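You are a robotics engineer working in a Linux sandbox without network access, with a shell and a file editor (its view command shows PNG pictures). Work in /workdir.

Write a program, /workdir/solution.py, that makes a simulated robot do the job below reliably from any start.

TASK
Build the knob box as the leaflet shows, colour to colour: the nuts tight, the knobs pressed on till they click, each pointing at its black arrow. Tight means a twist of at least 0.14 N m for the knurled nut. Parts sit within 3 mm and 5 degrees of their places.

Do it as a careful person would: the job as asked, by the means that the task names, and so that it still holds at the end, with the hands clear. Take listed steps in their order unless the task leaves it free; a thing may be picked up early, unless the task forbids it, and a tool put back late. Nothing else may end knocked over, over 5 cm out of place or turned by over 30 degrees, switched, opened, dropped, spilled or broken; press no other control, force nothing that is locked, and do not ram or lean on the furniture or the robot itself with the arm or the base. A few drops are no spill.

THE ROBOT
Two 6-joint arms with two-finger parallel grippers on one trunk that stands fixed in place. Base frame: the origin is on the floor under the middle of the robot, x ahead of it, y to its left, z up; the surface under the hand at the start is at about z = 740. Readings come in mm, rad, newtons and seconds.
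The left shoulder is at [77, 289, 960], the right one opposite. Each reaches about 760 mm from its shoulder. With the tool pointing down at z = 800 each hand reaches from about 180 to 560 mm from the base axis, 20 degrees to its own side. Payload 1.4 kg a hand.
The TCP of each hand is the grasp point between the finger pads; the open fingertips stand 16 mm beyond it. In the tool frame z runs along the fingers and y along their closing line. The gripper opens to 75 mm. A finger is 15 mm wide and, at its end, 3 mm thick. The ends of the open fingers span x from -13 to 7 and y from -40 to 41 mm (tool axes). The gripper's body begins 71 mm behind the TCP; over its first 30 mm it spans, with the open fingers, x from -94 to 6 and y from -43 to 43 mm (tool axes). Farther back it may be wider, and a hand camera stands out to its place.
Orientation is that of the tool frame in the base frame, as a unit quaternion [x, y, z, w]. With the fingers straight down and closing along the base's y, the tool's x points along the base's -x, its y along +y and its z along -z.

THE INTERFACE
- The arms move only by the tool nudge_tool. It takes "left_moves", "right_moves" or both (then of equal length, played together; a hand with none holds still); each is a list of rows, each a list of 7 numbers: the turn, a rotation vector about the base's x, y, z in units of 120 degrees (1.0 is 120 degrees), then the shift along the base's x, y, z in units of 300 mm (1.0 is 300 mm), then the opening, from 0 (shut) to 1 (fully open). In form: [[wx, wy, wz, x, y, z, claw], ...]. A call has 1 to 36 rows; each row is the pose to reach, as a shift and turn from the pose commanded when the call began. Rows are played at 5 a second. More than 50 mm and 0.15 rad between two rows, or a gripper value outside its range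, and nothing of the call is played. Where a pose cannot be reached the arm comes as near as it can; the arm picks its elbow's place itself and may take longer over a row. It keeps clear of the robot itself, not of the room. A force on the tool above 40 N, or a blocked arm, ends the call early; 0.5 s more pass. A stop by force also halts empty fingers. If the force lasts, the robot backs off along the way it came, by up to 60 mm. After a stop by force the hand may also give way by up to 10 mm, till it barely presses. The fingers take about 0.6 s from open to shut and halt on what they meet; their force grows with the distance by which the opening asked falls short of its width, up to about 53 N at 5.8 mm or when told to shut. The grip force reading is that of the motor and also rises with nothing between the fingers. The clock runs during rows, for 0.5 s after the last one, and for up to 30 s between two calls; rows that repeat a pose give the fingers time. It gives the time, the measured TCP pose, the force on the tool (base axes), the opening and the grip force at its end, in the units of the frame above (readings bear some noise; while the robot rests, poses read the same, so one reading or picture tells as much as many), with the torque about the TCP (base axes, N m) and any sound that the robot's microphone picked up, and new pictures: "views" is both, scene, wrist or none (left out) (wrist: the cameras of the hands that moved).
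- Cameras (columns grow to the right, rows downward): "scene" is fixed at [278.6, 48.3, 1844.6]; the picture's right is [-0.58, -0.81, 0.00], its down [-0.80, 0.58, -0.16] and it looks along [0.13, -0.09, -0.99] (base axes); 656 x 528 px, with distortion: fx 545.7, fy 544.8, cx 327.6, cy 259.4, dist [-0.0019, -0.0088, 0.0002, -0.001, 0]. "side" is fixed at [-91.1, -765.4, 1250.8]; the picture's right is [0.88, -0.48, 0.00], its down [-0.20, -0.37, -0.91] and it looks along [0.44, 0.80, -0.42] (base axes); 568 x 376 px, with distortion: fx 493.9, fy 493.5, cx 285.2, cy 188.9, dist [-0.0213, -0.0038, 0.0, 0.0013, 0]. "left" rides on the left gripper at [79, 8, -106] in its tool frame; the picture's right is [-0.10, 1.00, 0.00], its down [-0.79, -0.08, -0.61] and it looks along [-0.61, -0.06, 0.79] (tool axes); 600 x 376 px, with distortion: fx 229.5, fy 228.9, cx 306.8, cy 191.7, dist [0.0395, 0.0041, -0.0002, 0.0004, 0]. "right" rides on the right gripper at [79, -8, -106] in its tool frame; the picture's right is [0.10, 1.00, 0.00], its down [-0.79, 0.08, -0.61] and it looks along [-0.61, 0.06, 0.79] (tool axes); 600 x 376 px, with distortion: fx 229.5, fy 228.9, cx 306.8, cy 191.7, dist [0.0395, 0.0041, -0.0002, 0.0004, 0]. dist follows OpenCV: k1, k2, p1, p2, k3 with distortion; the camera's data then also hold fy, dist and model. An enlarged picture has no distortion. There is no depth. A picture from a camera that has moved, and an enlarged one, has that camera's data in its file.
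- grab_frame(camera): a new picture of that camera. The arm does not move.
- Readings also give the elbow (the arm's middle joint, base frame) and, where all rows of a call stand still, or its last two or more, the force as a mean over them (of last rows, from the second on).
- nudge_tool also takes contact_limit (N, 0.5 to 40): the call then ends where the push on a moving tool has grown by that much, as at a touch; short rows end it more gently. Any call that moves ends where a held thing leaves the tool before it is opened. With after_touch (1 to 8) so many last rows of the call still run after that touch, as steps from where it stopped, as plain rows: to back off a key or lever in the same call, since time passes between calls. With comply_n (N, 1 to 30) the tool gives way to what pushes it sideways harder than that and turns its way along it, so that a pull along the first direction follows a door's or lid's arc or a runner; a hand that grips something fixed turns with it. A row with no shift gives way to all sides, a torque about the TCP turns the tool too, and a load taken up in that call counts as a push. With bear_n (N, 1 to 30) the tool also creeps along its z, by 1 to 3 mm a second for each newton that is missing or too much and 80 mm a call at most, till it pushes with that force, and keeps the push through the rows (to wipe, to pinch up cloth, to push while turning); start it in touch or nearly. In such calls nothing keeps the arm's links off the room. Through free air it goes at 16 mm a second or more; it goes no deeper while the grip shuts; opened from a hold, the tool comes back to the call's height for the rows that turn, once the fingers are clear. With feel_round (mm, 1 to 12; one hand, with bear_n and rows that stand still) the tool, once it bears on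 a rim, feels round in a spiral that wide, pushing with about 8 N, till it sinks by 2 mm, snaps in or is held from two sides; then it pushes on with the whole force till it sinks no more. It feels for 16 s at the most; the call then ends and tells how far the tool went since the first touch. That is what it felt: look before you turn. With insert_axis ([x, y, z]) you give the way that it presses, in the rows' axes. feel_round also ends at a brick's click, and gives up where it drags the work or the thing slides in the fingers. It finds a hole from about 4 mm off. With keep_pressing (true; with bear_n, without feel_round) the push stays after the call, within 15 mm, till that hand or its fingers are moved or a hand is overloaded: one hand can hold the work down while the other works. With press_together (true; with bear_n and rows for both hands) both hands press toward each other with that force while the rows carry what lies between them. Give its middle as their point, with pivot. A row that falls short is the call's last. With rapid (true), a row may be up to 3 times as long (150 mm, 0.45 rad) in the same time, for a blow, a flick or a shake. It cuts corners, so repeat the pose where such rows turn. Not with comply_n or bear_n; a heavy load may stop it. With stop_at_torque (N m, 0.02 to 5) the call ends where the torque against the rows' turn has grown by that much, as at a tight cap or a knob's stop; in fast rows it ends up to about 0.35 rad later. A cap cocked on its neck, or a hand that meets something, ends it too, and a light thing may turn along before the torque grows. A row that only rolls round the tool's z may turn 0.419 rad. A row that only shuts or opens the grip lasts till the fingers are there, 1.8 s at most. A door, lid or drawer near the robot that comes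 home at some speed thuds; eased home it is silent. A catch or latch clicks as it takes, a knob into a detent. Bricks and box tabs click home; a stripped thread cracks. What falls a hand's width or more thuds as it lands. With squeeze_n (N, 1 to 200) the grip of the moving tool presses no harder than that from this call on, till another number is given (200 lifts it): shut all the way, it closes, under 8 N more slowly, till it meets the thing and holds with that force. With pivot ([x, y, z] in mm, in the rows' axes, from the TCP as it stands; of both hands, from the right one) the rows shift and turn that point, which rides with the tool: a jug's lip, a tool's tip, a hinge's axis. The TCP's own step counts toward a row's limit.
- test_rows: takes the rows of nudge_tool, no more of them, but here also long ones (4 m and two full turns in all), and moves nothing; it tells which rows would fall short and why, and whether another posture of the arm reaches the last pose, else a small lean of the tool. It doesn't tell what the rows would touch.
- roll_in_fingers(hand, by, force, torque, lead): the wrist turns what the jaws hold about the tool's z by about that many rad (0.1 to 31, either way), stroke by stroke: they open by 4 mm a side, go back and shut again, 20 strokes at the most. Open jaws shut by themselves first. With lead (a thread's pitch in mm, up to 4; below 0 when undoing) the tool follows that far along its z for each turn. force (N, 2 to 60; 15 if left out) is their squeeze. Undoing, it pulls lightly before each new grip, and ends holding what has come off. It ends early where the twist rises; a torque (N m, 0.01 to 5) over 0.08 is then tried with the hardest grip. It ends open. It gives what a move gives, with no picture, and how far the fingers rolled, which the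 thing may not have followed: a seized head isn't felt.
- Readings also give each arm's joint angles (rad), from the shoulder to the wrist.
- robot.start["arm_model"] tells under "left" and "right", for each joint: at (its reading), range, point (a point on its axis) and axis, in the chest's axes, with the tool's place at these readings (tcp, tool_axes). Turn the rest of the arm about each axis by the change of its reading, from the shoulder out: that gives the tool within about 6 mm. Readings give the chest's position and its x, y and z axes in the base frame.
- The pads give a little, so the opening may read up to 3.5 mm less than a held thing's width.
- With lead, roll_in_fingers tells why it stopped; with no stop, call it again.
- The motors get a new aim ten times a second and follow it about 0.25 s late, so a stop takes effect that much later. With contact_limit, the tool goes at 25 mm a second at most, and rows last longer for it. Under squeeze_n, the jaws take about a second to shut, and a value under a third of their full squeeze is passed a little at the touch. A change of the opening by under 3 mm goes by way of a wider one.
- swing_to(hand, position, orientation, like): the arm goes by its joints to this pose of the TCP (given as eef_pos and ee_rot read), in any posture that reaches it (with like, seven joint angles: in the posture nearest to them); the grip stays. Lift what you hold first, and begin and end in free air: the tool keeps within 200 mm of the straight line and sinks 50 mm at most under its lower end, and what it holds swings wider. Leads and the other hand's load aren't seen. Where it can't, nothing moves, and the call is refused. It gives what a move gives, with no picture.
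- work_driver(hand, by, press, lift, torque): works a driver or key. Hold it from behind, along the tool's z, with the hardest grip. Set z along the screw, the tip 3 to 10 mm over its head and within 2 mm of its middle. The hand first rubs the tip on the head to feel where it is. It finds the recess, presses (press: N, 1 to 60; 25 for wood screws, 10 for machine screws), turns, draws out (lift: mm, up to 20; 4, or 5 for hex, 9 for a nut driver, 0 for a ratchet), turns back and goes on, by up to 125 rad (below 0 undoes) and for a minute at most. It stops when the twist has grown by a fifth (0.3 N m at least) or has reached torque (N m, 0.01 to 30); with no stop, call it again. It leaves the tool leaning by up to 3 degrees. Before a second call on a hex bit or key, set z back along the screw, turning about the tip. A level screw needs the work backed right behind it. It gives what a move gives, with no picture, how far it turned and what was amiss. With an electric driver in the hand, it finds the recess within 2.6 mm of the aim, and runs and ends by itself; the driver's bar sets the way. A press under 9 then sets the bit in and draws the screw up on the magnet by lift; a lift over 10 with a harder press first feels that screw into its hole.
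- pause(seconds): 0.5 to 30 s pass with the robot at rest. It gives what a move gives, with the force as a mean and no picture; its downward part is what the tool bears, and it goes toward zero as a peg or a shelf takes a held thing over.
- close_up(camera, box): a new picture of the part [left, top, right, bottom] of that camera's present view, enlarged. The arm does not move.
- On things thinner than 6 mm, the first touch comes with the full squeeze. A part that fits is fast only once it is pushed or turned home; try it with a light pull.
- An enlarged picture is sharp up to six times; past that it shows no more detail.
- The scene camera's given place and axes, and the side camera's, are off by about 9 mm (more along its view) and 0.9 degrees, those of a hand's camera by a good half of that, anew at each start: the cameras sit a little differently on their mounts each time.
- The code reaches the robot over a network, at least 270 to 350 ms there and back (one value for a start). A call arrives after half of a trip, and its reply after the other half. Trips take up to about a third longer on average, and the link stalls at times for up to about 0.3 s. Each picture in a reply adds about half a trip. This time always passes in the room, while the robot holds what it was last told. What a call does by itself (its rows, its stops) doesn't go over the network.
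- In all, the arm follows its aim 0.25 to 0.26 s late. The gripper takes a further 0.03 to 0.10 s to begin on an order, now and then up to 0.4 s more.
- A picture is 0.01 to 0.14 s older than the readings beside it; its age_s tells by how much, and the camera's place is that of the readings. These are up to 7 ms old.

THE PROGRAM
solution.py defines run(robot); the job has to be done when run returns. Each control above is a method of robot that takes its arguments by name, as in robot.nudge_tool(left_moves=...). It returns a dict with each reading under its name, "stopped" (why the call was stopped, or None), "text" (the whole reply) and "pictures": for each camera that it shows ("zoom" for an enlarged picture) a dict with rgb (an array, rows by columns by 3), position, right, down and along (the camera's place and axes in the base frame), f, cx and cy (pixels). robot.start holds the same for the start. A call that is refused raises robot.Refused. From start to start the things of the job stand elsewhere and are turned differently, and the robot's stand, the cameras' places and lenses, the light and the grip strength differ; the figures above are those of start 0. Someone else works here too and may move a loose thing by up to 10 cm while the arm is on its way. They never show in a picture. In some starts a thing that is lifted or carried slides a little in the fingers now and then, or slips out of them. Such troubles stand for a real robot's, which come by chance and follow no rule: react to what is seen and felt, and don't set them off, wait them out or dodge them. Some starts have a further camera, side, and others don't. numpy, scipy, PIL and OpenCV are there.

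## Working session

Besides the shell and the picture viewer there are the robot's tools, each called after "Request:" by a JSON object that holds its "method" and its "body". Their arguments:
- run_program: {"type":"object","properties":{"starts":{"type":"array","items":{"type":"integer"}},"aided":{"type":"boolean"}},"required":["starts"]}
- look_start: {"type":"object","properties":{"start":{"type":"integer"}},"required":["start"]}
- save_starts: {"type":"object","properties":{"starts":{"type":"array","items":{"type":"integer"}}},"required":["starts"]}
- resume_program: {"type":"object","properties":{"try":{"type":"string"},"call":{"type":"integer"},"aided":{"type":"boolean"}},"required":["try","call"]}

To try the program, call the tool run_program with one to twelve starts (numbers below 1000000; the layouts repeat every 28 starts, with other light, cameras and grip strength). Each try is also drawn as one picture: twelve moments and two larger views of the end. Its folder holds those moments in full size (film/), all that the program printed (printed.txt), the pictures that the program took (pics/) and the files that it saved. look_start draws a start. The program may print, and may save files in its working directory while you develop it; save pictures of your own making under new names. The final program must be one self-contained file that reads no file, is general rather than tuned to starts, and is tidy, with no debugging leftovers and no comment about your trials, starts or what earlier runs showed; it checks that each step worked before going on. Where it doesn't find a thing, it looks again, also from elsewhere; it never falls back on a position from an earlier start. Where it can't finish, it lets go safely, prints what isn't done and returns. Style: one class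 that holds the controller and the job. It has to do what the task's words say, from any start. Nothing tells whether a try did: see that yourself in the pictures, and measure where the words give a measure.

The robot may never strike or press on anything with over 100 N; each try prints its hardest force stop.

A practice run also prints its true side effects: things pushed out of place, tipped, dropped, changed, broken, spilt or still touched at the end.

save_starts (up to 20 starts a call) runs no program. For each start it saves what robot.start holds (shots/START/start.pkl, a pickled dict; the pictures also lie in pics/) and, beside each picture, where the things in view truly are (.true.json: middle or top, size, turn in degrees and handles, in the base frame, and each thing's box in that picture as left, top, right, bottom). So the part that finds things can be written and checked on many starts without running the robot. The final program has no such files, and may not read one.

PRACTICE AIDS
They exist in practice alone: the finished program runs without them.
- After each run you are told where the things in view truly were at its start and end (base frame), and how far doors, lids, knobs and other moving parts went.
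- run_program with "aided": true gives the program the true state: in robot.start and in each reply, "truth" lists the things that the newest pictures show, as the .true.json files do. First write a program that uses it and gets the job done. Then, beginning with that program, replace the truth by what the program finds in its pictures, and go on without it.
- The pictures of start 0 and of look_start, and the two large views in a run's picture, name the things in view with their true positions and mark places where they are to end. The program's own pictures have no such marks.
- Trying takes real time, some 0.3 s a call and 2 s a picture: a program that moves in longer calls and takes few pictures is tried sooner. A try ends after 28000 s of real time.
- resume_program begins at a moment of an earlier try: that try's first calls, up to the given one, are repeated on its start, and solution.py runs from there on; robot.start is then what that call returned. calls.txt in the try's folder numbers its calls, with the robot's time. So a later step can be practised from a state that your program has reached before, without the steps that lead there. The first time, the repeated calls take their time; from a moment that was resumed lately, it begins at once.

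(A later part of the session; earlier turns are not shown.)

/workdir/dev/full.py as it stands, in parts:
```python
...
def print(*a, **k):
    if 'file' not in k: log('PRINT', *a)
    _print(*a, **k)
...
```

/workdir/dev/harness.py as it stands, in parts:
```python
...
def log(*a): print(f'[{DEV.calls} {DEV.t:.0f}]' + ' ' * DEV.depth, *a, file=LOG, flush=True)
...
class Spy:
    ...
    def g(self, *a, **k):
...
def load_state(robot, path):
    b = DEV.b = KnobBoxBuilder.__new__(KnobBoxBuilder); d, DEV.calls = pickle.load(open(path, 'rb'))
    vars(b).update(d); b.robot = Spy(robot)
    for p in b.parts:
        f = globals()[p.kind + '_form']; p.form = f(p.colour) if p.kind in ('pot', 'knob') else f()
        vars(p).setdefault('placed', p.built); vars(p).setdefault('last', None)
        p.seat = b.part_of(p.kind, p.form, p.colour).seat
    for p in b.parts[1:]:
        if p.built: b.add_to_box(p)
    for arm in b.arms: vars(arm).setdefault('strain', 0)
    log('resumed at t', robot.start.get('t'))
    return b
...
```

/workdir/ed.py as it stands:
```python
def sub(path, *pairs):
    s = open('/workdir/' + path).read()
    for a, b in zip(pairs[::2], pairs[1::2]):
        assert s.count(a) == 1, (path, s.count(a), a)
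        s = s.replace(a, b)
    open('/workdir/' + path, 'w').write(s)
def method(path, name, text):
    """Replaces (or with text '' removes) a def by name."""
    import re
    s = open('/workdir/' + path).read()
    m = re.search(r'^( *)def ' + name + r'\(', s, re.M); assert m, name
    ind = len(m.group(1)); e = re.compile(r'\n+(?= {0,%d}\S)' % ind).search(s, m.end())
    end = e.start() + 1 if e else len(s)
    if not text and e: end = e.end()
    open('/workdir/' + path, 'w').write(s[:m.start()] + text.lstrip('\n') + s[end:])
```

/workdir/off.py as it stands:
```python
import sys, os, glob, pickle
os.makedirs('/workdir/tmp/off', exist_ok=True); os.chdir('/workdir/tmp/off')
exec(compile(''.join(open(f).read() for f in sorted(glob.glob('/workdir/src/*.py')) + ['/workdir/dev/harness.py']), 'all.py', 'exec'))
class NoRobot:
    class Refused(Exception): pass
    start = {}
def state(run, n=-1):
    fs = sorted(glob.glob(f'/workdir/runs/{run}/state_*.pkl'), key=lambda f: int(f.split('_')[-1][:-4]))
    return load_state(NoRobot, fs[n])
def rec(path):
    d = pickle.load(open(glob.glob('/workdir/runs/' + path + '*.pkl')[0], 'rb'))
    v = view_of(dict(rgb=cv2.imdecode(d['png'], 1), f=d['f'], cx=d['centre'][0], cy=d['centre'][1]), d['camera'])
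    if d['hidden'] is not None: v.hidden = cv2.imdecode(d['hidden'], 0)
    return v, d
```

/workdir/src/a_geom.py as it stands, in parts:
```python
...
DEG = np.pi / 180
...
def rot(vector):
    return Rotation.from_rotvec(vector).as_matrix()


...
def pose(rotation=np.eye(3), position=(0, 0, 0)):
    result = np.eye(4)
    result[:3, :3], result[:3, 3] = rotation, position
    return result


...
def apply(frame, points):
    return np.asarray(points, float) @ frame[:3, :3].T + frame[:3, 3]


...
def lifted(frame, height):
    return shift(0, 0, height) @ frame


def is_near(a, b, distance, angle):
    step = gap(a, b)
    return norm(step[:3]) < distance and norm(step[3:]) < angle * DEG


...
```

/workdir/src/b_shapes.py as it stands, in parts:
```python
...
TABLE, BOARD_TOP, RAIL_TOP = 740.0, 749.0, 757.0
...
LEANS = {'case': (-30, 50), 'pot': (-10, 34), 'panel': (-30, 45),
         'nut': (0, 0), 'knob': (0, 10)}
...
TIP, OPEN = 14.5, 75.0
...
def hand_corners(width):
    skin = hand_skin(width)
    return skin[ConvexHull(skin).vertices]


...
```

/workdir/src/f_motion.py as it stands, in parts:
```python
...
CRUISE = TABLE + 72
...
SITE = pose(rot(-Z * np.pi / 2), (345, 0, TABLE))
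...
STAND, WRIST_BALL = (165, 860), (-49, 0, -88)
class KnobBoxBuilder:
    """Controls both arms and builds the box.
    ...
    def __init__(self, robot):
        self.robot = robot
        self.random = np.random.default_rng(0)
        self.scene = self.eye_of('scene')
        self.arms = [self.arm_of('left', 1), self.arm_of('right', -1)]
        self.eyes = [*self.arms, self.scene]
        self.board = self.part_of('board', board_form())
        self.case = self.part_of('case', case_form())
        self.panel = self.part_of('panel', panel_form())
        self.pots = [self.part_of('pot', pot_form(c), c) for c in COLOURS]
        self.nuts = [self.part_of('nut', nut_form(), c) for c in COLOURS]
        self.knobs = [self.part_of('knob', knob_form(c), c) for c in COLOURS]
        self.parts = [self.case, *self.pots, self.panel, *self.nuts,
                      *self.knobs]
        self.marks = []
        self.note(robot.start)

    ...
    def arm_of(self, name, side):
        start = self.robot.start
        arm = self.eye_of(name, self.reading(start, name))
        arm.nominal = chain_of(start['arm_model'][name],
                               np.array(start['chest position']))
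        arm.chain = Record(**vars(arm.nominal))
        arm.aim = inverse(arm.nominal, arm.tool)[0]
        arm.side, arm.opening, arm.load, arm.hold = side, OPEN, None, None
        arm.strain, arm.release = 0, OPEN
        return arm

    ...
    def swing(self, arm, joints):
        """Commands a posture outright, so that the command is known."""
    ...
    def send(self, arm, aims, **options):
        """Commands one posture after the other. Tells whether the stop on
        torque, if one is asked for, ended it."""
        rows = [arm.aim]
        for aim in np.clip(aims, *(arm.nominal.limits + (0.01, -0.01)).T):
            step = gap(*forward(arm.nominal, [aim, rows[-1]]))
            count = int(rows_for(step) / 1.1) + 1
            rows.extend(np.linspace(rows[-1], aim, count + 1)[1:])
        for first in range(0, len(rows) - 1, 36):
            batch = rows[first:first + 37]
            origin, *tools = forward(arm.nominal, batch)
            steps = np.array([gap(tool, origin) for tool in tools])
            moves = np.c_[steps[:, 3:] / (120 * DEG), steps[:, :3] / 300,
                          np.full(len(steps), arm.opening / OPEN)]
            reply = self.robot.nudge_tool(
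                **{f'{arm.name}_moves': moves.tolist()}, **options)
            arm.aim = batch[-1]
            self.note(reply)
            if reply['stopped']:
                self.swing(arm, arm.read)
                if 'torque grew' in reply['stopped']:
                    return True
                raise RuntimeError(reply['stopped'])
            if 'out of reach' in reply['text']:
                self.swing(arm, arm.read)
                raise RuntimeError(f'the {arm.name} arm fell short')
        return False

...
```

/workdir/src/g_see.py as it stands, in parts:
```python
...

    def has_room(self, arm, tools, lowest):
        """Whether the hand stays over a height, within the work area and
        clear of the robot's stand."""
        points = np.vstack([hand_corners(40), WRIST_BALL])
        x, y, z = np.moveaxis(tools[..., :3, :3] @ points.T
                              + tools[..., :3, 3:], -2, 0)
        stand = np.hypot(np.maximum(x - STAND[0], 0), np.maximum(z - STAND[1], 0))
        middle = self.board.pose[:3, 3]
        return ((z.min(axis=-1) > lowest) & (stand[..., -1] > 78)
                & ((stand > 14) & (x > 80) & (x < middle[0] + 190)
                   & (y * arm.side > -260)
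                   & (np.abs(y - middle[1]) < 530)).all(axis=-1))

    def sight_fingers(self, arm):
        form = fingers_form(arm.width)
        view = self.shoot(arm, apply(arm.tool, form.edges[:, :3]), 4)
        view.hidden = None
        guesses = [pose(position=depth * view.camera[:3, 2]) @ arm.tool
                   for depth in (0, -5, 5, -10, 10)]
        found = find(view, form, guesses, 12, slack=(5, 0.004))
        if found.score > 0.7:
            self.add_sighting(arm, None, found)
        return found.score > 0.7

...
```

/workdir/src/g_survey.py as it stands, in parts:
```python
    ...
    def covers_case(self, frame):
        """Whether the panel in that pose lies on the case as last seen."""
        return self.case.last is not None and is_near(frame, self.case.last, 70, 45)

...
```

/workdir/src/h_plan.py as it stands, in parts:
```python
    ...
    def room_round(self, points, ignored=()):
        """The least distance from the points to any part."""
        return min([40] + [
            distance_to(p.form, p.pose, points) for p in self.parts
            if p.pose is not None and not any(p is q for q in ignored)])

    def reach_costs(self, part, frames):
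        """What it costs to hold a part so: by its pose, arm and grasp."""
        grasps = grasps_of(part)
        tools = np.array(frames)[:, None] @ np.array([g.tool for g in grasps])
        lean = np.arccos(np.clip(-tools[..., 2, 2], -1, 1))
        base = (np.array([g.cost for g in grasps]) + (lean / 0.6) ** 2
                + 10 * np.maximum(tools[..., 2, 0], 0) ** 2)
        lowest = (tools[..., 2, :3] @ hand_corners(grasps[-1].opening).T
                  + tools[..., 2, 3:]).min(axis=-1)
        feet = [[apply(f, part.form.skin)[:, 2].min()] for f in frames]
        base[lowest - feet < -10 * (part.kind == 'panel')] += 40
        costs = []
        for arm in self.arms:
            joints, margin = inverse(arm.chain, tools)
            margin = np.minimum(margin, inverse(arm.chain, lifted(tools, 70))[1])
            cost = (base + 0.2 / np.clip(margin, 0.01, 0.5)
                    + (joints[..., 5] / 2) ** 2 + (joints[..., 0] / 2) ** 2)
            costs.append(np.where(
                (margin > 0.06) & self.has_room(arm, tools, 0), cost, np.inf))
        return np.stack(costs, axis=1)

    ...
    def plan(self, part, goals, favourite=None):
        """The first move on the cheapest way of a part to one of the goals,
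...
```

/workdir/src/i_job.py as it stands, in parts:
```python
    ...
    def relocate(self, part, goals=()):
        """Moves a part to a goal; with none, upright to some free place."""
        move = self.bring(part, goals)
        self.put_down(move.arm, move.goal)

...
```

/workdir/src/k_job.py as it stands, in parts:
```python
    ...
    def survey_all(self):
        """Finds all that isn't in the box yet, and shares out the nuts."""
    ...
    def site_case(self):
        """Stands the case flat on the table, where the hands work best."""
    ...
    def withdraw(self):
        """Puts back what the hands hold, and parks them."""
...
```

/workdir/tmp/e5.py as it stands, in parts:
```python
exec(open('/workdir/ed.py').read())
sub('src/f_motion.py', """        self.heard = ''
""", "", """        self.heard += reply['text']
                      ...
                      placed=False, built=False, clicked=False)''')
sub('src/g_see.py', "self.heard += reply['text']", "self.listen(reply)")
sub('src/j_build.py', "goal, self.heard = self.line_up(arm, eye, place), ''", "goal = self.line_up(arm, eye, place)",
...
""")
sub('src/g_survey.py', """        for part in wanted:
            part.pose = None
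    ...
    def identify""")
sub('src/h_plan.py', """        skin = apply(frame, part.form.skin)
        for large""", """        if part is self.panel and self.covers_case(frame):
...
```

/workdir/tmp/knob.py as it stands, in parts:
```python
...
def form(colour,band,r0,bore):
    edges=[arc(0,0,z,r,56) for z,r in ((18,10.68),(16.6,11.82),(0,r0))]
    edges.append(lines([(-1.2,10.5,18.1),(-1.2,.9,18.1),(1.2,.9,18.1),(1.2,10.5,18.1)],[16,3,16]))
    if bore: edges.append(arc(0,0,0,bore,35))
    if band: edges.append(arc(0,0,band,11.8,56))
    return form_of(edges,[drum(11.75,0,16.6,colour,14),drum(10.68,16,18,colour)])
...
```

```bash
cd /workdir && export OMP_NUM_THREADS=1 OPENBLAS_NUM_THREADS=1 && grep -n "has_room" src/*.py && python3 - <<'E'
from ed import sub
sub('src/g_see.py','def has_room(self, arm, tools, lowest):','def has_room(self, arm, tools, lowest, opening=OPEN):',
 'np.vstack([hand_corners(40), WRIST_BALL])','np.vstack([hand_corners(opening), WRIST_BALL])')
sub('src/h_plan.py','''        costs = []
        for arm in self.arms:
''','''        opening, costs = max(45, *(g.opening for g in grasps)), []
        for arm in self.arms:
''','''            costs.append(np.where(
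                (margin > 0.06) & self.has_room(arm, tools, 0), cost, np.inf))
''','''            for barrier in arm.barriers:
                apart = norm((tools - barrier) * (80, 80, 80, 1), axis=(-2, -1))
                cost += 25 * np.exp(-apart / 50)
            free = (margin > 0.06) & self.has_room(arm, tools, 0, opening)
            costs.append(np.where(free, cost, np.inf))
''')
sub('src/f_motion.py','''        arm.strain, arm.release = 0, OPEN
''','''        arm.strain, arm.release, arm.barriers = 0, OPEN, []
''','''                self.swing(arm, arm.read)
                raise RuntimeError(f'the {arm.name} arm fell short')
''','''                self.swing(arm, arm.read)
                arm.barriers.append(arm.tool)
                raise RuntimeError(f'the {arm.name} arm fell short')
''')
sub('src/g_survey.py','is_near(frame, self.case.last, 70, 45)','is_near(frame, self.case.last, 70, 70)')
sub('dev/harness.py',"vars(arm).setdefault('strain', 0)","vars(arm).setdefault('strain', 0); vars(arm).setdefault('barriers', [])")
E
cat > tmp/p154.py <<'E'
exec(open('/workdir/off.py').read())
b=state('038_start154')
p=b.case
b.knobs[1].pose=pose(np.eye(3),(370,221,740))
def clear(tool):
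    pts=apply(tool,np.vstack([hand_corners(75),WRIST_BALL]));s=np.hypot(np.maximum(pts[:,0]-165,0),np.maximum(pts[:,2]-860,0))
    return int(s[-1]),int(s[:-1].min())
for x,y,yaw in ((222,25,62),(215,0,90),(205,0,-90),(235,-30,-45),(250,0,0),(222,25,-118)):
  p.pose=pose(rot(Z*yaw*DEG),(x,y,740))
  for a in b.arms: a.barriers=[]
  print(x,y,yaw)
  for k in range(4):
    try: m=b.plan(p,[SITE])
    except RuntimeError as e: print(e);break
    t=p.pose@m.grasp.tool
    print('  ',m.arm.name,m.grasp.lean,m.grasp.width,t[:3,3],m.final,clear(t),clear(lifted(t,45)))
    m.arm.barriers.append(lifted(t,50))
b=state('038_start115');p=b.panel;b.case.last=b.case.pose
p.pose=pose(rot(-Y*56*DEG)@rot(-Z*88*DEG),(332,-35,782))
m=b.plan(p,[]);t=p.pose@m.grasp.tool;print(m.arm.name,m.grasp.lean,m.grasp.width,t.round(2),clear(t))
E
python3 tmp/p154.py
```

```text
src/g_see.py:116:                        & self.has_room(arm, tools, CRUISE + 20)]
src/g_see.py:118:    def has_room(self, arm, tools, lowest):
src/h_plan.py:57:                (margin > 0.06) & self.has_room(arm, tools, 0), cost, np.inf))
222 25 62
   left -10 60 [233.5  46.7 763.3] True (98, 17) (101, 17)
   right -10 60 [233.5  46.7 763.3] False (98, 17) (101, 17)
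   left -10 60 [233.5  46.7 763.3] True (98, 17) (101, 17)
   right -10 30 [221.6  25.2 765.8] False (112, 18) (116, 30)
215 0 90
   right -10 30 [214.6   0.  765.8] False (113, 18) (116, 41)
   left -10 30 [214.6   0.  765.8] False (113, 18) (116, 41)
   left -10 30 [214.6   0.  765.8] False (113, 18) (116, 41)
   right -10 30 [214.6   0.  765.8] False (113, 18) (116, 41)
205 0 -90
   left -10 30 [204.6   0.  765.8] True (103, 18) (107, 31)
   right -10 30 [204.6   0.  765.8] True (103, 18) (107, 31)
   left -10 30 [204.6   0.  765.8] True (103, 18) (107, 31)
   right -10 30 [204.6   0.  765.8] True (103, 18) (107, 31)
235 -30 -45
   left -10 60 [234.7 -29.7 763.3] True (114, 17) (117, 29)
   right -10 60 [234.7 -29.7 763.3] False (114, 17) (117, 29)
   right 40 60 [256. -51. 763.] True (104, 19) (114, 47)
   left -10 60 [234.7 -29.7 763.3] True (114, 17) (117, 29)
250 0 0
   left 0 60 [275.    0.  762.5] True (159, 20) (162, 50)
   right 0 60 [275.    0.  762.5] False (159, 20) (162, 50)
   left -10 60 [224.6   0.  763.3] True (123, 16) (125, 51)
   right 0 30 [250.   0. 765.] True (85, 26) (93, 26)
222 25 -118
   right -10 60 [233.5  46.7 763.3] True (98, 17) (101, 17)
   left -10 60 [233.5  46.7 763.3] False (98, 17) (101, 17)
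   left -10 30 [221.6  25.2 765.8] True (112, 18) (116, 30)
   right -10 30 [221.6  25.2 765.8] True (112, 18) (116, 30)
right 10 58 [[  0.2  -0.6   0.8 323.8]
 [ -1.   -0.    0.2 -76.5]
 [ -0.1  -0.8  -0.6 789.2]
 [  0.    0.    0.    1. ]] (79, 66)
```

```bash
cd /workdir && export OMP_NUM_THREADS=1 OPENBLAS_NUM_THREADS=1 && python3 - <<'E'
from ed import sub
s=open('src/g_see.py').read()
a=s.index('    def has_room');b=s.index('    def sight_fingers')
s=s[:a]+'''    def leeway(self, arm, tools, lowest, opening=OPEN):
        """How much nearer the hand could go to the robot's stand. It has no
        leeway under the lowest height or outside the work area."""
        points = np.vstack([hand_corners(opening), WRIST_BALL])
        x, y, z = np.moveaxis(tools[..., :3, :3] @ points.T
                              + tools[..., :3, 3:], -2, 0)
        stand = np.hypot(np.maximum(x - STAND[0], 0), np.maximum(z - STAND[1], 0))
        middle = self.board.pose[:3, 3]
        inside = ((z > lowest) & (x > 80) & (x < middle[0] + 190)
                  & (y * arm.side > -260) & (np.abs(y - middle[1]) < 530))
        return inside.all(axis=-1) * np.minimum(stand[..., -1] - 78,
                                                stand.min(axis=-1) - 14)

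'''+s[b:]
s=s.replace('& self.has_room(arm, tools, CRUISE + 20)]','& (self.leeway(arm, tools, CRUISE + 20) > 0)]')
open('src/g_see.py','w').write(s)
sub('src/h_plan.py','''            cost = (base + 0.2 / np.clip(margin, 0.01, 0.5)
''','''            leeway = self.leeway(arm, tools, 0, opening)
            cost = (base + 0.2 / np.clip(margin, 0.01, 0.5)
                    + np.maximum(12 - leeway, 0) / 3
''','''            free = (margin > 0.06) & self.has_room(arm, tools, 0, opening)
            costs.append(np.where(free, cost, np.inf))
''','''            costs.append(np.where((margin > 0.06) & (leeway > 0), cost, np.inf))
''')
E
python3 tmp/p154.py | head -32; (python3 dry.py 0 1 2 3 4 5 6 7 8 9 > tmp/d1.txt 2>&1 &  python3 dry.py 10 11 12 13 14 15 16 17 18 19 > tmp/d2.txt 2>&1; wait); cat tmp/d1.txt tmp/d2.txt | grep -vE "^(left|right)" | cut -c1-200; CAP=2400 DROPS="'panel'," ./mk "mount panel"
```

```text
222 25 62
   left -10 60 [233.5  46.7 763.3] True (98, 17) (101, 17)
   right -10 60 [233.5  46.7 763.3] False (98, 17) (101, 17)
   left -10 60 [233.5  46.7 763.3] True (98, 17) (101, 17)
   right -10 60 [233.5  46.7 763.3] False (98, 17) (101, 17)
215 0 90
   left -10 30 [214.6   0.  765.8] False (113, 18) (116, 41)
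   right -10 30 [214.6   0.  765.8] False (113, 18) (116, 41)
   left -10 30 [214.6   0.  765.8] False (113, 18) (116, 41)
   right -10 30 [214.6   0.  765.8] False (113, 18) (116, 41)
205 0 -90
   left -10 30 [204.6   0.  765.8] True (103, 18) (107, 31)
   right -10 30 [204.6   0.  765.8] True (103, 18) (107, 31)
   left -10 30 [204.6   0.  765.8] True (103, 18) (107, 31)
   right -10 30 [204.6   0.  765.8] True (103, 18) (107, 31)
235 -30 -45
   left -10 60 [252.4 -47.4 763.3] True (132, 28) (134, 47)
   right -10 60 [252.4 -47.4 763.3] False (132, 28) (134, 47)
   right 40 60 [256. -51. 763.] True (104, 19) (114, 47)
   left -10 60 [252.4 -47.4 763.3] True (132, 28) (134, 47)
250 0 0
   left -10 60 [274.6   0.  763.3] True (173, 41) (175, 72)
   right -10 60 [274.6   0.  763.3] False (173, 41) (175, 72)
   left 0 60 [275.    0.  762.5] True (159, 20) (162, 50)
   right 10 30 [250.    0.4 765.8] True (85, 26) (96, 26)
222 25 -118
   right -10 60 [233.5  46.7 763.3] True (98, 17) (101, 17)
   left -10 60 [233.5  46.7 763.3] False (98, 17) (101, 17)
   left -10 30 [221.6  25.2 765.8] True (112, 18) (116, 30)
   right -10 30 [221.6  25.2 765.8] True (112, 18) (116, 30)
right 10 58 [[  0.2  -0.6   0.8 323.8]
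 [ -1.   -0.    0.2 -76.5]
0 bpot:l0 case:r-10 rpot:r40> rpot:l0 ypot:l0 gpot:l0 bpot:l0 panel:l20 rnut:l0 ynut:l27> ynut:l0 gnut:r0 bnut:r0 rknob:r20> rknob:r10 yknob:r10 gknob:r0 bknob:r0 10s
1 yknob:r0 case:l0 rpot:l0 ypot:l27 gpot:l27 bpot:l10 panel:l20 rnut:l0 ynut:l0 gnut:r0 bnut:r0 rknob:r10 yknob:r0 gknob:r0 bknob:r10 8s
2 gknob:l0 case:r10 rpot:l0 ypot:l0 gpot:l0 bpot:l34> bpot:r0 panel:l40 rnut:l0 ynut:l0 gnut:r80 gnut:r10> gnut:r0 bnut:r0 rknob:r20> rknob:r10 yknob:r0 gknob:l0 bknob:r27> bknob:r0 10s
3 rpot:l40> rpot:l0 ypot:l20 gpot:l0 bpot:l20 panel:r27 rnut:l0 ynut:l0 gnut:r0 bnut:r0 rknob:r10 yknob:r0 gknob:r20> gknob:r0 bknob:r0 8s
4 ypot:l0 case:l0 rpot:l0 ypot:l0 gpot:l10 bpot:l27 panel:l10 rnut:l0 ynut:l0 gnut:r0 bnut:r0 rknob:r20> rknob:r10 yknob:r0 gknob:r0 bknob:r27> bknob:r0 10s
5 gpot:l0 case:r0 rpot:l0 ypot:l34> ypot:l0 gpot:l0 bpot:l10 panel:r27 rnut:l0 ynut:l0 gnut:r0 bnut:r0 rknob:r20> rknob:r10 yknob:r0 gknob:r0 bknob:r20> bknob:r0 9s
6 gknob:r0 case:l0 rpot:l0 ypot:l0 gpot:r20 bpot:l0 panel:l45 rnut:l0 ynut:l0 gnut:r0 bnut:r0 rknob:r10 yknob:r0 gknob:r0 bknob:r0 8s
7 rpot:l0 yknob:r0 case:l40 rpot:l0 ypot:l0 gpot:l0 bpot:l27 panel:l27 rnut:l0 ynut:l20> ynut:l0 gnut:r0 bnut:r0 rknob:r10 yknob:r0 gknob:r0 bknob:r10 10s
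8 bpot:l0 case:l0 rpot:l34 ypot:l20 gpot:r45> gpot:r0 bpot:l0 panel:r45 rnut:l20> rnut:l0 ynut:l0 gnut:r0 bnut:r20> bnut:r0 rknob:r20> rknob:r0 yknob:r0 gknob:r0 bknob:r10 10s
9 case:r0 rpot:l20 ypot:l34 gpot:l0 bpot:l0 panel:r27 rnut:l0 ynut:l0 gnut:r0 bnut:r0 rknob:r10 yknob:r0 gknob:r0 bknob:r10 8s
10 gpot:l0 case:r0 rpot:l10 ypot:l0 gpot:l0 bpot:l0 panel:r27 rnut:l0 ynut:l0 gnut:r0 bnut:r0 rknob:r0 yknob:r0 gknob:r0 bknob:r0 8s
11 case:r0 rpot:l27 ypot:l-10 gpot:r10 bpot:l45> bpot:r0 panel:l45 rnut:l0 ynut:l27> ynut:l0 gnut:r0 bnut:r0 rknob:r20> rknob:r10 yknob:r27> yknob:r0 gknob:r80 gknob:l0 bknob:r0 9s
12 rpot:l0 yknob:r0 case:l10 rpot:l0 ypot:r40> ypot:l0 gpot:l0 bpot:l34 panel:l27 rnut:l0 ynut:l0 gnut:r0 bnut:r0 rknob:r10 yknob:r0 gknob:r0 bknob:r10 9s
13 case:l0> case:r0 rpot:r20 ypot:l45> ypot:l0 gpot:l27 bpot:l10 panel:l45 rnut:l0 ynut:l350 ynut:l0 gnut:r0 bnut:r27> bnut:r0 rknob:r0 yknob:r10 gknob:r0 bknob:r0 8s
14 yknob:l0 case:l34> case:l0 rpot:l0 ypot:l0 gpot:l10 bpot:l10 panel:l10 rnut:l0 ynut:l0 gnut:r0 bnut:r0 rknob:l27> rknob:l0 yknob:l0 gknob:r0 bknob:l0 10s
15 gpot:l0 yknob:r0 case:l20 rpot:l0 ypot:l20 gpot:l0 bpot:l45> bpot:r0 panel:l45 rnut:l0 ynut:l80 ynut:l10> ynut:l0 gnut:r0 bnut:r0 rknob:r10 yknob:r0 gknob:r0 bknob:r20> bknob:r0 10s
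16 yknob:r0 case:l0 rpot:r45> rpot:l0 ypot:l0 gpot:l0 bpot:l20 panel:l45 rnut:l20> rnut:l0 ynut:l20> ynut:l0 gnut:r20> gnut:r0 bnut:r0 rknob:r10 yknob:r0 gknob:r0 bknob:r0 10s
17 case:l0 rpot:l34 ypot:l-10 gpot:l0 bpot:l10 panel:l45 rnut:l0 ynut:l0 gnut:r20> gnut:r0 bnut:r20> bnut:r0 rknob:r27> rknob:r0 yknob:r0 gknob:r0 bknob:r27> bknob:r0 9s
18 yknob:r0 gknob:r0 case:l0 rpot:l0 ypot:l20 gpot:l0 bpot:l10 panel:l20 rnut:l0 ynut:l20> ynut:l0 gnut:r0 bnut:r0 rknob:r10 yknob:r0 gknob:r0 bknob:r0 10s
19 case:r0 rpot:l34 ypot:l0 gpot:l0 bpot:l0 panel:l20 rnut:l0 ynut:l20> ynut:l0 gnut:r0 bnut:r0 rknob:r10 yknob:r10 gknob:r0 bknob:r20> bknob:r0 9s
2248 solution.py
```

```bash
cd /workdir && export OMP_NUM_THREADS=1 OPENBLAS_NUM_THREADS=1 && python3 - <<'E'
from ed import sub
sub('src/h_plan.py','''            for barrier in arm.barriers:
                apart = norm((tools - barrier) * (80, 80, 80, 1), axis=(-2, -1))
                cost += 25 * np.exp(-apart / 50)
''','','''        opening, costs = max(45,''','''        for barrier in self.barriers:
            apart = norm((tools - barrier) * (120, 120, 120, 1), axis=(-2, -1))
            base += 30 * np.exp(-apart / 50)
        opening, costs = max(45,''',
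'''        """What it costs to hold a part so: by its pose, arm and grasp."""
''','''        """What it costs to hold a part so: by its pose, arm and grasp. The
        barriers are the poses at which a hand has fallen short."""
''')
sub('src/f_motion.py','arm.strain, arm.release, arm.barriers = 0, OPEN, []','arm.strain, arm.release = 0, OPEN',
 'arm.barriers.append','self.barriers.append','        self.marks = []\n','        self.marks, self.barriers = [], []\n')
sub('dev/harness.py',"vars(arm).setdefault('barriers', [])","vars(b).setdefault('barriers', [])")
sub('tmp/p154.py','for a in b.arms: a.barriers=[]','b.barriers=[]','m.arm.barriers','b.barriers')
E
python3 tmp/p154.py | head -20;  CAP=2400 DROPS="'panel'," ./mk "mount panel"
```

```text
222 25 62
   left -10 60 [233.5  46.7 763.3] True (98, 17) (101, 17)
   left -10 60 [233.5  46.7 763.3] True (98, 17) (101, 17)
   left -10 30 [221.6  25.2 765.8] False (112, 18) (116, 30)
   left -10 60 [233.5  46.7 763.3] True (98, 17) (101, 17)
215 0 90
   left -10 30 [214.6   0.  765.8] False (113, 18) (116, 41)
   left -10 30 [214.6   0.  765.8] False (113, 18) (116, 41)
   right -30 30 [217.1  -0.  766.1] False (138, 39) (138, 39)
   left -10 30 [214.6   0.  765.8] False (113, 18) (116, 41)
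205 0 -90
   left -10 30 [204.6   0.  765.8] True (103, 18) (107, 31)
   left -10 30 [204.6   0.  765.8] True (103, 18) (107, 31)
   right -20 30 [204.3   0.  766.2] True (115, 28) (116, 28)
   left -10 30 [204.6   0.  765.8] True (103, 18) (107, 31)
235 -30 -45
   left -10 60 [252.4 -47.4 763.3] True (132, 28) (134, 47)
   right 40 60 [256. -51. 763.] True (104, 19) (114, 47)
   right -10 30 [234.7 -30.3 765.8] True (114, 19) (118, 29)
   left -10 60 [252.4 -47.4 763.3] True (132, 28) (134, 47)
2249 solution.py
```

Request:
{"method": "run_program", "body": {"starts": [154,115], "aided": true}}

```text
start 154: the program ran to its end; ended at 759 s after 387 calls; force stops 0; side effects: none; picture: runs/039_start154/film.png
truly, at the start (base frame, mm): knob box case middle [641.0, 144.0, 761.0], turned 100.0 degrees; red potentiometer middle [537.0, 479.0, 769.0], turned -131.0 degrees; yellow potentiometer middle [298.0, 247.0, 760.0], turned 35.0 degrees; green potentiometer middle [549.0, 356.0, 769.0], turned 25.0 degrees; blue potentiometer middle [334.0, 166.0, 760.0], turned -87.0 degrees; front panel middle [543.0, 165.0, 758.0], turned -90.0 degrees; knurled nut middle [415.0, 416.0, 753.0], turned -12.0 degrees; red knob middle [554.0, -13.0, 758.0], turned 55.0 degrees; knurled nut middle [425.0, 561.0, 744.0], turned -43.0 degrees; yellow knob middle [332.0, 59.0, 749.0], turned -161.0 degrees; knurled nut middle [437.0, -95.0, 753.0], turned -55.0 degrees; green knob middle [476.0, -41.0, 758.0], turned 76.0 degrees; knurled nut middle [536.0, -126.0, 753.0], turned -48.0 degrees; blue knob middle [503.0, 3.0, 758.0], turned -110.0 degrees; blue wiping cloth middle [525.0, -338.0, 754.0], its own corners [[651.0, -449.0, 741.0],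 [653.0, -258.0, 741.0], [401.0, -247.0, 741.0], [395.0, -406.0, 741.0]], 45% lying open; knob project board middle [555.0, 165.0, 748.0], turned -90.0 degrees
truly, at the end (base frame, mm): knob box case middle [338.0, 3.0, 752.0], turned -90.0 degrees; red potentiometer middle [337.0, 87.0, 768.0], turned -91.0 degrees; yellow potentiometer middle [337.0, 32.0, 768.0], turned -91.0 degrees; green potentiometer middle [336.0, -25.0, 768.0], turned -90.0 degrees; blue potentiometer middle [336.0, -81.0, 768.0], turned -90.0 degrees; front panel middle [338.0, 4.0, 765.0], turned -90.0 degrees; knurled nut middle [415.0, 416.0, 753.0], turned -12.0 degrees; red knob middle [554.0, -13.0, 758.0], turned 55.0 degrees; knurled nut middle [425.0, 561.0, 744.0], turned -43.0 degrees; yellow knob middle [368.0, 223.0, 749.0], turned -149.0 degrees; knurled nut middle [437.0, -95.0, 753.0], turned -55.0 degrees; green knob middle [476.0, -41.0, 758.0], turned 76.0 degrees; knurled nut middle [536.0, -126.0, 753.0], turned -48.0 degrees; blue knob middle [503.0, 3.0, 758.0], turned -110.0 degrees; blue wiping cloth middle [525.0, -338.0, 754.0], its own corners [[651.0, -449.0, 741.0], [653.0, -258.0, 741.0], [401.0, -247.0, 741.0], [395.0, -406.0, 741.0]], 45% lying open; knob project board middle [555.0, 165.0, 748.0], turned -90.0 degrees
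Mishap: stopped in row 11 (left hand): the held thing left the tool; the commanded pose is now the measured one
Mishap: the blue pot has turned in the fingers
Mishap: dropped
The box is built.

start 115: the program ran to its end; ended at 590 s after 302 calls; force stops 0; side effects: none; picture: runs/039_start115/film.png
truly, at the start (base frame, mm): knob box case middle [342.0, -25.0, 752.0], turned -90.0 degrees; red potentiometer middle [642.0, 73.0, 769.0], turned -60.0 degrees; yellow potentiometer middle [593.0, 223.0, 769.0], turned -163.0 degrees; green potentiometer middle [391.0, 209.0, 765.0], turned 110.0 degrees; blue potentiometer middle [602.0, 280.0, 769.0], turned 44.0 degrees; front panel middle [543.0, -35.0, 758.0], turned -90.0 degrees; knurled nut middle [450.0, 208.0, 753.0], turned 33.0 degrees; red knob middle [524.0, -288.0, 758.0], turned -121.0 degrees; knurled nut middle [526.0, 294.0, 753.0], turned 37.0 degrees; yellow knob middle [313.0, -181.0, 749.0], turned -134.0 degrees; knurled nut middle [466.0, -325.0, 753.0], turned 87.0 degrees; green knob middle [394.0, -214.0, 753.0], turned 95.0 degrees; knurled nut middle [519.0, -352.0, 753.0], turned 59.0 degrees; blue knob middle [503.0, -197.0, 758.0], turned -110.0 degrees; knob project board middle [555.0, -35.0, 748.0], turned -90.0 degrees
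truly, at the end (base frame, mm): knob box case middle [342.0, -25.0, 752.0], turned -90.0 degrees; red potentiometer middle [341.0, 59.0, 768.0], turned -90.0 degrees; yellow potentiometer middle [341.0, 3.0, 768.0], turned -90.0 degrees; green potentiometer middle [342.0, -52.0, 768.0], turned -89.0 degrees; blue potentiometer middle [341.0, -109.0, 768.0], turned -89.0 degrees; front panel middle [336.0, -30.0, 782.0], turned -88.0 degrees; knurled nut middle [450.0, 208.0, 753.0], turned 33.0 degrees; red knob middle [524.0, -288.0, 758.0], turned -121.0 degrees; knurled nut middle [526.0, 294.0, 753.0], turned 37.0 degrees; yellow knob middle [313.0, -181.0, 749.0], turned -134.0 degrees; knurled nut middle [466.0, -325.0, 753.0], turned 87.0 degrees; green knob middle [394.0, -214.0, 753.0], turned 95.0 degrees; knurled nut middle [519.0, -352.0, 753.0], turned 59.0 degrees; blue knob middle [503.0, -197.0, 758.0], turned -110.0 degrees; blue wiping cloth middle [525.0, -538.0, 754.0], its own corners [[651.0, -649.0, 741.0], [653.0, -458.0, 741.0], [401.0, -447.0, 741.0], [395.0, -606.0, 741.0]], 45% lying open
Mishap: dropped
Mishap: the right arm fell short
Mishap: the right arm fell short
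Mishap: the left arm fell short
Mishap: the right arm fell short
Mishap: the right arm fell short
Not done: fitting the panel, fitting the red nut, fitting the yellow nut, fitting the green nut, fitting the blue nut, fitting the red knob, fitting the yellow knob, fitting the green knob, fitting the blue knob
```

```bash
cd /workdir && cat > dev/near.py <<'E'
_prep = KnobBoxBuilder.prepare_case
def prepare_case(self):
    if not hasattr(self, 'todo'):
        self.site_case()
        rng = np.random.default_rng(int(abs(self.robot.start['left_eef_pos'][0]) * 10))
        spots = [(222, 25, 62), (212, 0, -90), (240, -30, -55), (225, -60, 110), (215, 70, -100)]
        self.todo = [(self.case, spots[i]) for i in rng.permutation(5)[:3]] + [(self.knobs[1], (rng.uniform(192, 210), rng.uniform(-60, 60), None))]
    while self.todo:
        self.site_case()
        part, (x, y, yaw) = self.todo.pop(0); log('NEAR', part.name, x, y, yaw)
        goals = [pose(rot(Z * a * DEG), (x, y, TABLE)) for a in ([yaw] if yaw else range(0, 360, 30))]
        if self.room_round(apply(goals[0], part.form.skin), [part]) < 15: log('NEAR skipped'); continue
        old = LEANS[part.kind]; LEANS[part.kind] = (-30, 50)
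        try: self.relocate(part, goals)
        finally: LEANS[part.kind] = old
        self.withdraw(); self.survey_all()
        if part is not self.case: self.relocate(part)
        log('NEAR done')
    self.site_case()
KnobBoxBuilder.prepare_case = prepare_case
E
CAP=1500 EXTRA=dev/near.py ./mk "prepare_case"
```

```text
2269 solution.py
```

Request:
{"method": "run_program", "body": {"starts": [143,149,157,159], "aided": true}}

```text
start 143: the program ran to its end; ended at 470 s after 246 calls; force stops 1, the hardest at 40 N; side effects: none; picture: runs/040_start143/film.png
truly, at the start (base frame, mm): knob box case middle [342.0, -25.0, 752.0], turned -90.0 degrees; red potentiometer middle [642.0, 73.0, 769.0], turned -60.0 degrees; yellow potentiometer middle [593.0, 223.0, 769.0], turned -163.0 degrees; green potentiometer middle [391.0, 209.0, 765.0], turned 110.0 degrees; blue potentiometer middle [602.0, 280.0, 769.0], turned 44.0 degrees; front panel middle [543.0, -35.0, 758.0], turned -90.0 degrees; knurled nut middle [450.0, 208.0, 753.0], turned 33.0 degrees; red knob middle [524.0, -288.0, 758.0], turned -121.0 degrees; knurled nut middle [526.0, 294.0, 753.0], turned 37.0 degrees; yellow knob middle [313.0, -181.0, 749.0], turned -134.0 degrees; knurled nut middle [466.0, -325.0, 753.0], turned 87.0 degrees; green knob middle [394.0, -214.0, 753.0], turned 95.0 degrees; knurled nut middle [519.0, -352.0, 753.0], turned 59.0 degrees; blue knob middle [503.0, -197.0, 758.0], turned -110.0 degrees; knob project board middle [555.0, -35.0, 748.0], turned -90.0 degrees
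truly, at the end (base frame, mm): knob box case middle [352.0, -7.0, 752.0], turned -90.0 degrees; red potentiometer middle [642.0, 73.0, 769.0], turned -60.0 degrees; yellow potentiometer middle [593.0, 223.0, 769.0], turned -163.0 degrees; green potentiometer middle [391.0, 209.0, 765.0], turned 110.0 degrees; blue potentiometer middle [602.0, 280.0, 769.0], turned 44.0 degrees; front panel middle [543.0, -35.0, 758.0], turned -90.0 degrees; knurled nut middle [450.0, 208.0, 753.0], turned 33.0 degrees; red knob middle [524.0, -288.0, 758.0], turned -121.0 degrees; knurled nut middle [526.0, 294.0, 753.0], turned 37.0 degrees; yellow knob middle [335.0, -226.0, 749.0], turned -90.0 degrees; knurled nut middle [466.0, -325.0, 753.0], turned 87.0 degrees; green knob middle [394.0, -214.0, 753.0], turned 95.0 degrees; knurled nut middle [519.0, -352.0, 753.0], turned 59.0 degrees; blue knob middle [503.0, -197.0, 758.0], turned -110.0 degrees; blue wiping cloth middle [525.0, -538.0, 754.0], its own corners [[651.0, -649.0, 741.0], [653.0, -458.0, 741.0], [401.0, -447.0, 741.0], [395.0, -606.0, 741.0]], 45% lying open
Mishap: stopped in row 3 (left hand): the force on the tool passed its limit at 40 N (the readings are from after the stop); the commanded pose is now the measured one
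The box is built.

start 149: the program ran to its end; ended at 526 s after 276 calls; force stops 0; side effects: none; picture: runs/040_start149/film.png
truly, at the start (base frame, mm): knob box case middle [349.0, -7.0, 756.0], turned -145.0 degrees; red potentiometer middle [583.0, 139.0, 769.0], turned -79.0 degrees; yellow potentiometer middle [635.0, 94.0, 769.0], turned -34.0 degrees; green potentiometer middle [372.0, 297.0, 760.0], turned -135.0 degrees; blue potentiometer middle [434.0, 136.0, 769.0], turned 30.0 degrees; front panel middle [543.0, -35.0, 758.0], turned -90.0 degrees; knurled nut middle [453.0, 294.0, 753.0], turned -69.0 degrees; red knob middle [551.0, -248.0, 758.0], turned -84.0 degrees; knurled nut middle [550.0, 301.0, 753.0], turned -177.0 degrees; yellow knob middle [428.0, -140.0, 758.0], turned 101.0 degrees; knurled nut middle [422.0, -282.0, 753.0], turned 8.0 degrees; green knob middle [337.0, -173.0, 749.0], turned -85.0 degrees; knurled nut middle [533.0, -363.0, 753.0], turned -43.0 degrees; blue knob middle [559.0, -203.0, 758.0], turned -134.0 degrees; knob project board middle [555.0, -35.0, 748.0], turned -90.0 degrees
truly, at the end (base frame, mm): knob box case middle [350.0, -5.0, 752.0], turned -90.0 degrees; red potentiometer middle [583.0, 139.0, 769.0], turned -79.0 degrees; yellow potentiometer middle [635.0, 94.0, 769.0], turned -34.0 degrees; green potentiometer middle [372.0, 297.0, 760.0], turned -135.0 degrees; blue potentiometer middle [434.0, 136.0, 769.0], turned 30.0 degrees; front panel middle [543.0, -35.0, 758.0], turned -90.0 degrees; knurled nut middle [453.0, 294.0, 753.0], turned -69.0 degrees; red knob middle [551.0, -248.0, 758.0], turned -84.0 degrees; knurled nut middle [550.0, 301.0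, 753.0], turned -177.0 degrees; yellow knob middle [336.0, 218.0, 749.0], turned -150.0 degrees; knurled nut middle [422.0, -282.0, 753.0], turned 8.0 degrees; green knob middle [337.0, -173.0, 749.0], turned -85.0 degrees; knurled nut middle [533.0, -363.0, 753.0], turned -43.0 degrees; blue knob middle [559.0, -203.0, 758.0], turned -134.0 degrees; blue wiping cloth middle [525.0, -538.0, 754.0], its own corners [[651.0, -649.0, 741.0], [653.0, -458.0, 741.0], [401.0, -447.0, 741.0], [395.0, -606.0, 741.0]], 45% lying open
The box is built.

start 157: the program ran to its end; ended at 599 s after 314 calls; force stops 0; side effects: none; picture: runs/040_start157/film.png
truly, at the start (base frame, mm): knob box case middle [415.0, 56.0, 757.0], turned -49.0 degrees; red potentiometer middle [662.0, 295.0, 769.0], turned 76.0 degrees; yellow potentiometer middle [607.0, 347.0, 769.0], turned 159.0 degrees; green potentiometer middle [366.0, 199.0, 760.0], turned -170.0 degrees; blue potentiometer middle [463.0, 231.0, 769.0], turned -32.0 degrees; front panel middle [593.0, 15.0, 758.0], turned -90.0 degrees; knurled nut middle [375.0, 269.0, 744.0], turned -176.0 degrees; red knob middle [616.0, -209.0, 758.0], turned 77.0 degrees; knurled nut middle [530.0, 305.0, 753.0], turned -179.0 degrees; yellow knob middle [472.0, -156.0, 758.0], turned -20.0 degrees; knurled nut middle [445.0, -265.0, 748.0], turned 94.0 degrees; green knob middle [467.0, -209.0, 758.0], turned 128.0 degrees; knurled nut middle [598.0, -311.0, 753.0], turned 149.0 degrees; blue knob middle [594.0, -138.0, 758.0], turned -179.0 degrees; blue wiping cloth middle [575.0, -488.0, 754.0], its own corners [[701.0, -599.0, 741.0], [703.0, -408.0, 741.0], [451.0, -397.0, 741.0], [445.0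, -556.0, 741.0]], 45% lying open; knob project board middle [605.0, 15.0, 748.0], turned -90.0 degrees
truly, at the end (base frame, mm): knob box case middle [344.0, 2.0, 752.0], turned -90.0 degrees; red potentiometer middle [662.0, 295.0, 769.0], turned 76.0 degrees; yellow potentiometer middle [607.0, 347.0, 769.0], turned 159.0 degrees; green potentiometer middle [366.0, 199.0, 760.0], turned -170.0 degrees; blue potentiometer middle [463.0, 231.0, 769.0], turned -32.0 degrees; front panel middle [593.0, 15.0, 758.0], turned -90.0 degrees; knurled nut middle [375.0, 269.0, 744.0], turned -176.0 degrees; red knob middle [616.0, -209.0, 758.0], turned 77.0 degrees; knurled nut middle [530.0, 305.0, 753.0], turned -179.0 degrees; yellow knob middle [198.0, -18.0, 749.0], turned -121.0 degrees; knurled nut middle [445.0, -265.0, 748.0], turned 94.0 degrees; green knob middle [467.0, -209.0, 758.0], turned 128.0 degrees; knurled nut middle [598.0, -311.0, 753.0], turned 149.0 degrees; blue knob middle [594.0, -138.0, 758.0], turned -179.0 degrees; blue wiping cloth middle [575.0, -488.0, 754.0], its own corners [[701.0, -599.0, 741.0], [703.0, -408.0, 741.0], [451.0, -397.0, 741.0], [445.0, -556.0, 741.0]], 45% lying open
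Mishap: stopped in row 12 (left hand): the held thing left the tool; the commanded pose is now the measured one
Mishap: stopped in row 12 (left hand): the held thing left the tool; the commanded pose is now the measured one
Mishap: the left arm fell short
The box is built.

start 159: the program ran to its end; ended at 644 s after 327 calls; force stops 0; side effects: none; picture: runs/040_start159/film.png
truly, at the start (base frame, mm): knob box case middle [356.0, 81.0, 756.0], turned 114.0 degrees; red potentiometer middle [638.0, 169.0, 769.0], turned 41.0 degrees; yellow potentiometer middle [410.0, 446.0, 760.0], turned 148.0 degrees; green potentiometer middle [561.0, 367.0, 769.0], turned 144.0 degrees; blue potentiometer middle [287.0, 247.0, 760.0], turned 178.0 degrees; front panel middle [543.0, 65.0, 758.0], turned -90.0 degrees; knurled nut middle [460.0, 343.0, 753.0], turned -90.0 degrees; red knob middle [542.0, -176.0, 758.0], turned -143.0 degrees; knurled nut middle [610.0, 300.0, 753.0], turned -106.0 degrees; yellow knob middle [464.0, -23.0, 758.0], turned 168.0 degrees; knurled nut middle [399.0, -219.0, 749.0], turned 10.0 degrees; green knob middle [416.0, -161.0, 758.0], turned 60.0 degrees; knurled nut middle [533.0, -237.0, 753.0], turned 5.0 degrees; blue knob middle [583.0, -115.0, 758.0], turned -81.0 degrees; blue wiping cloth middle [525.0, -438.0, 754.0], its own corners [[651.0, -549.0, 741.0], [653.0, -358.0, 741.0], [401.0, -347.0, 741.0], [395.0, -506.0, 741.0]], 45% lying open; knob project board middle [555.0, 65.0, 748.0], turned -90.0 degrees
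truly, at the end (base frame, mm): knob box case middle [348.0, 0.0, 752.0], turned -90.0 degrees; red potentiometer middle [638.0, 169.0, 769.0], turned 41.0 degrees; yellow potentiometer middle [410.0, 446.0, 760.0], turned 148.0 degrees; green potentiometer middle [561.0, 367.0, 769.0], turned 144.0 degrees; blue potentiometer middle [287.0, 247.0, 760.0], turned 178.0 degrees; front panel middle [543.0, 65.0, 758.0], turned -90.0 degrees; knurled nut middle [460.0, 343.0, 753.0], turned -90.0 degrees; red knob middle [542.0, -176.0, 758.0], turned -143.0 degrees; knurled nut middle [610.0, 300.0, 753.0], turned -106.0 degrees; yellow knob middle [335.0, -220.0, 749.0], turned -150.0 degrees; knurled nut middle [399.0, -219.0, 749.0], turned 10.0 degrees; green knob middle [416.0, -161.0, 758.0], turned 60.0 degrees; knurled nut middle [533.0, -237.0, 753.0], turned 5.0 degrees; blue knob middle [583.0, -115.0, 758.0], turned -81.0 degrees; blue wiping cloth middle [525.0, -438.0, 754.0], its own corners [[651.0, -549.0, 741.0], [653.0, -358.0, 741.0], [401.0, -347.0, 741.0], [395.0, -506.0, 741.0]], 45% lying open
Mishap: stopped in row 6 (right hand): the held thing left the tool; the commanded pose is now the measured one
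Mishap: stopped in row 15 (right hand): the held thing left the tool; the commanded pose is now the measured one
The box is built.
```

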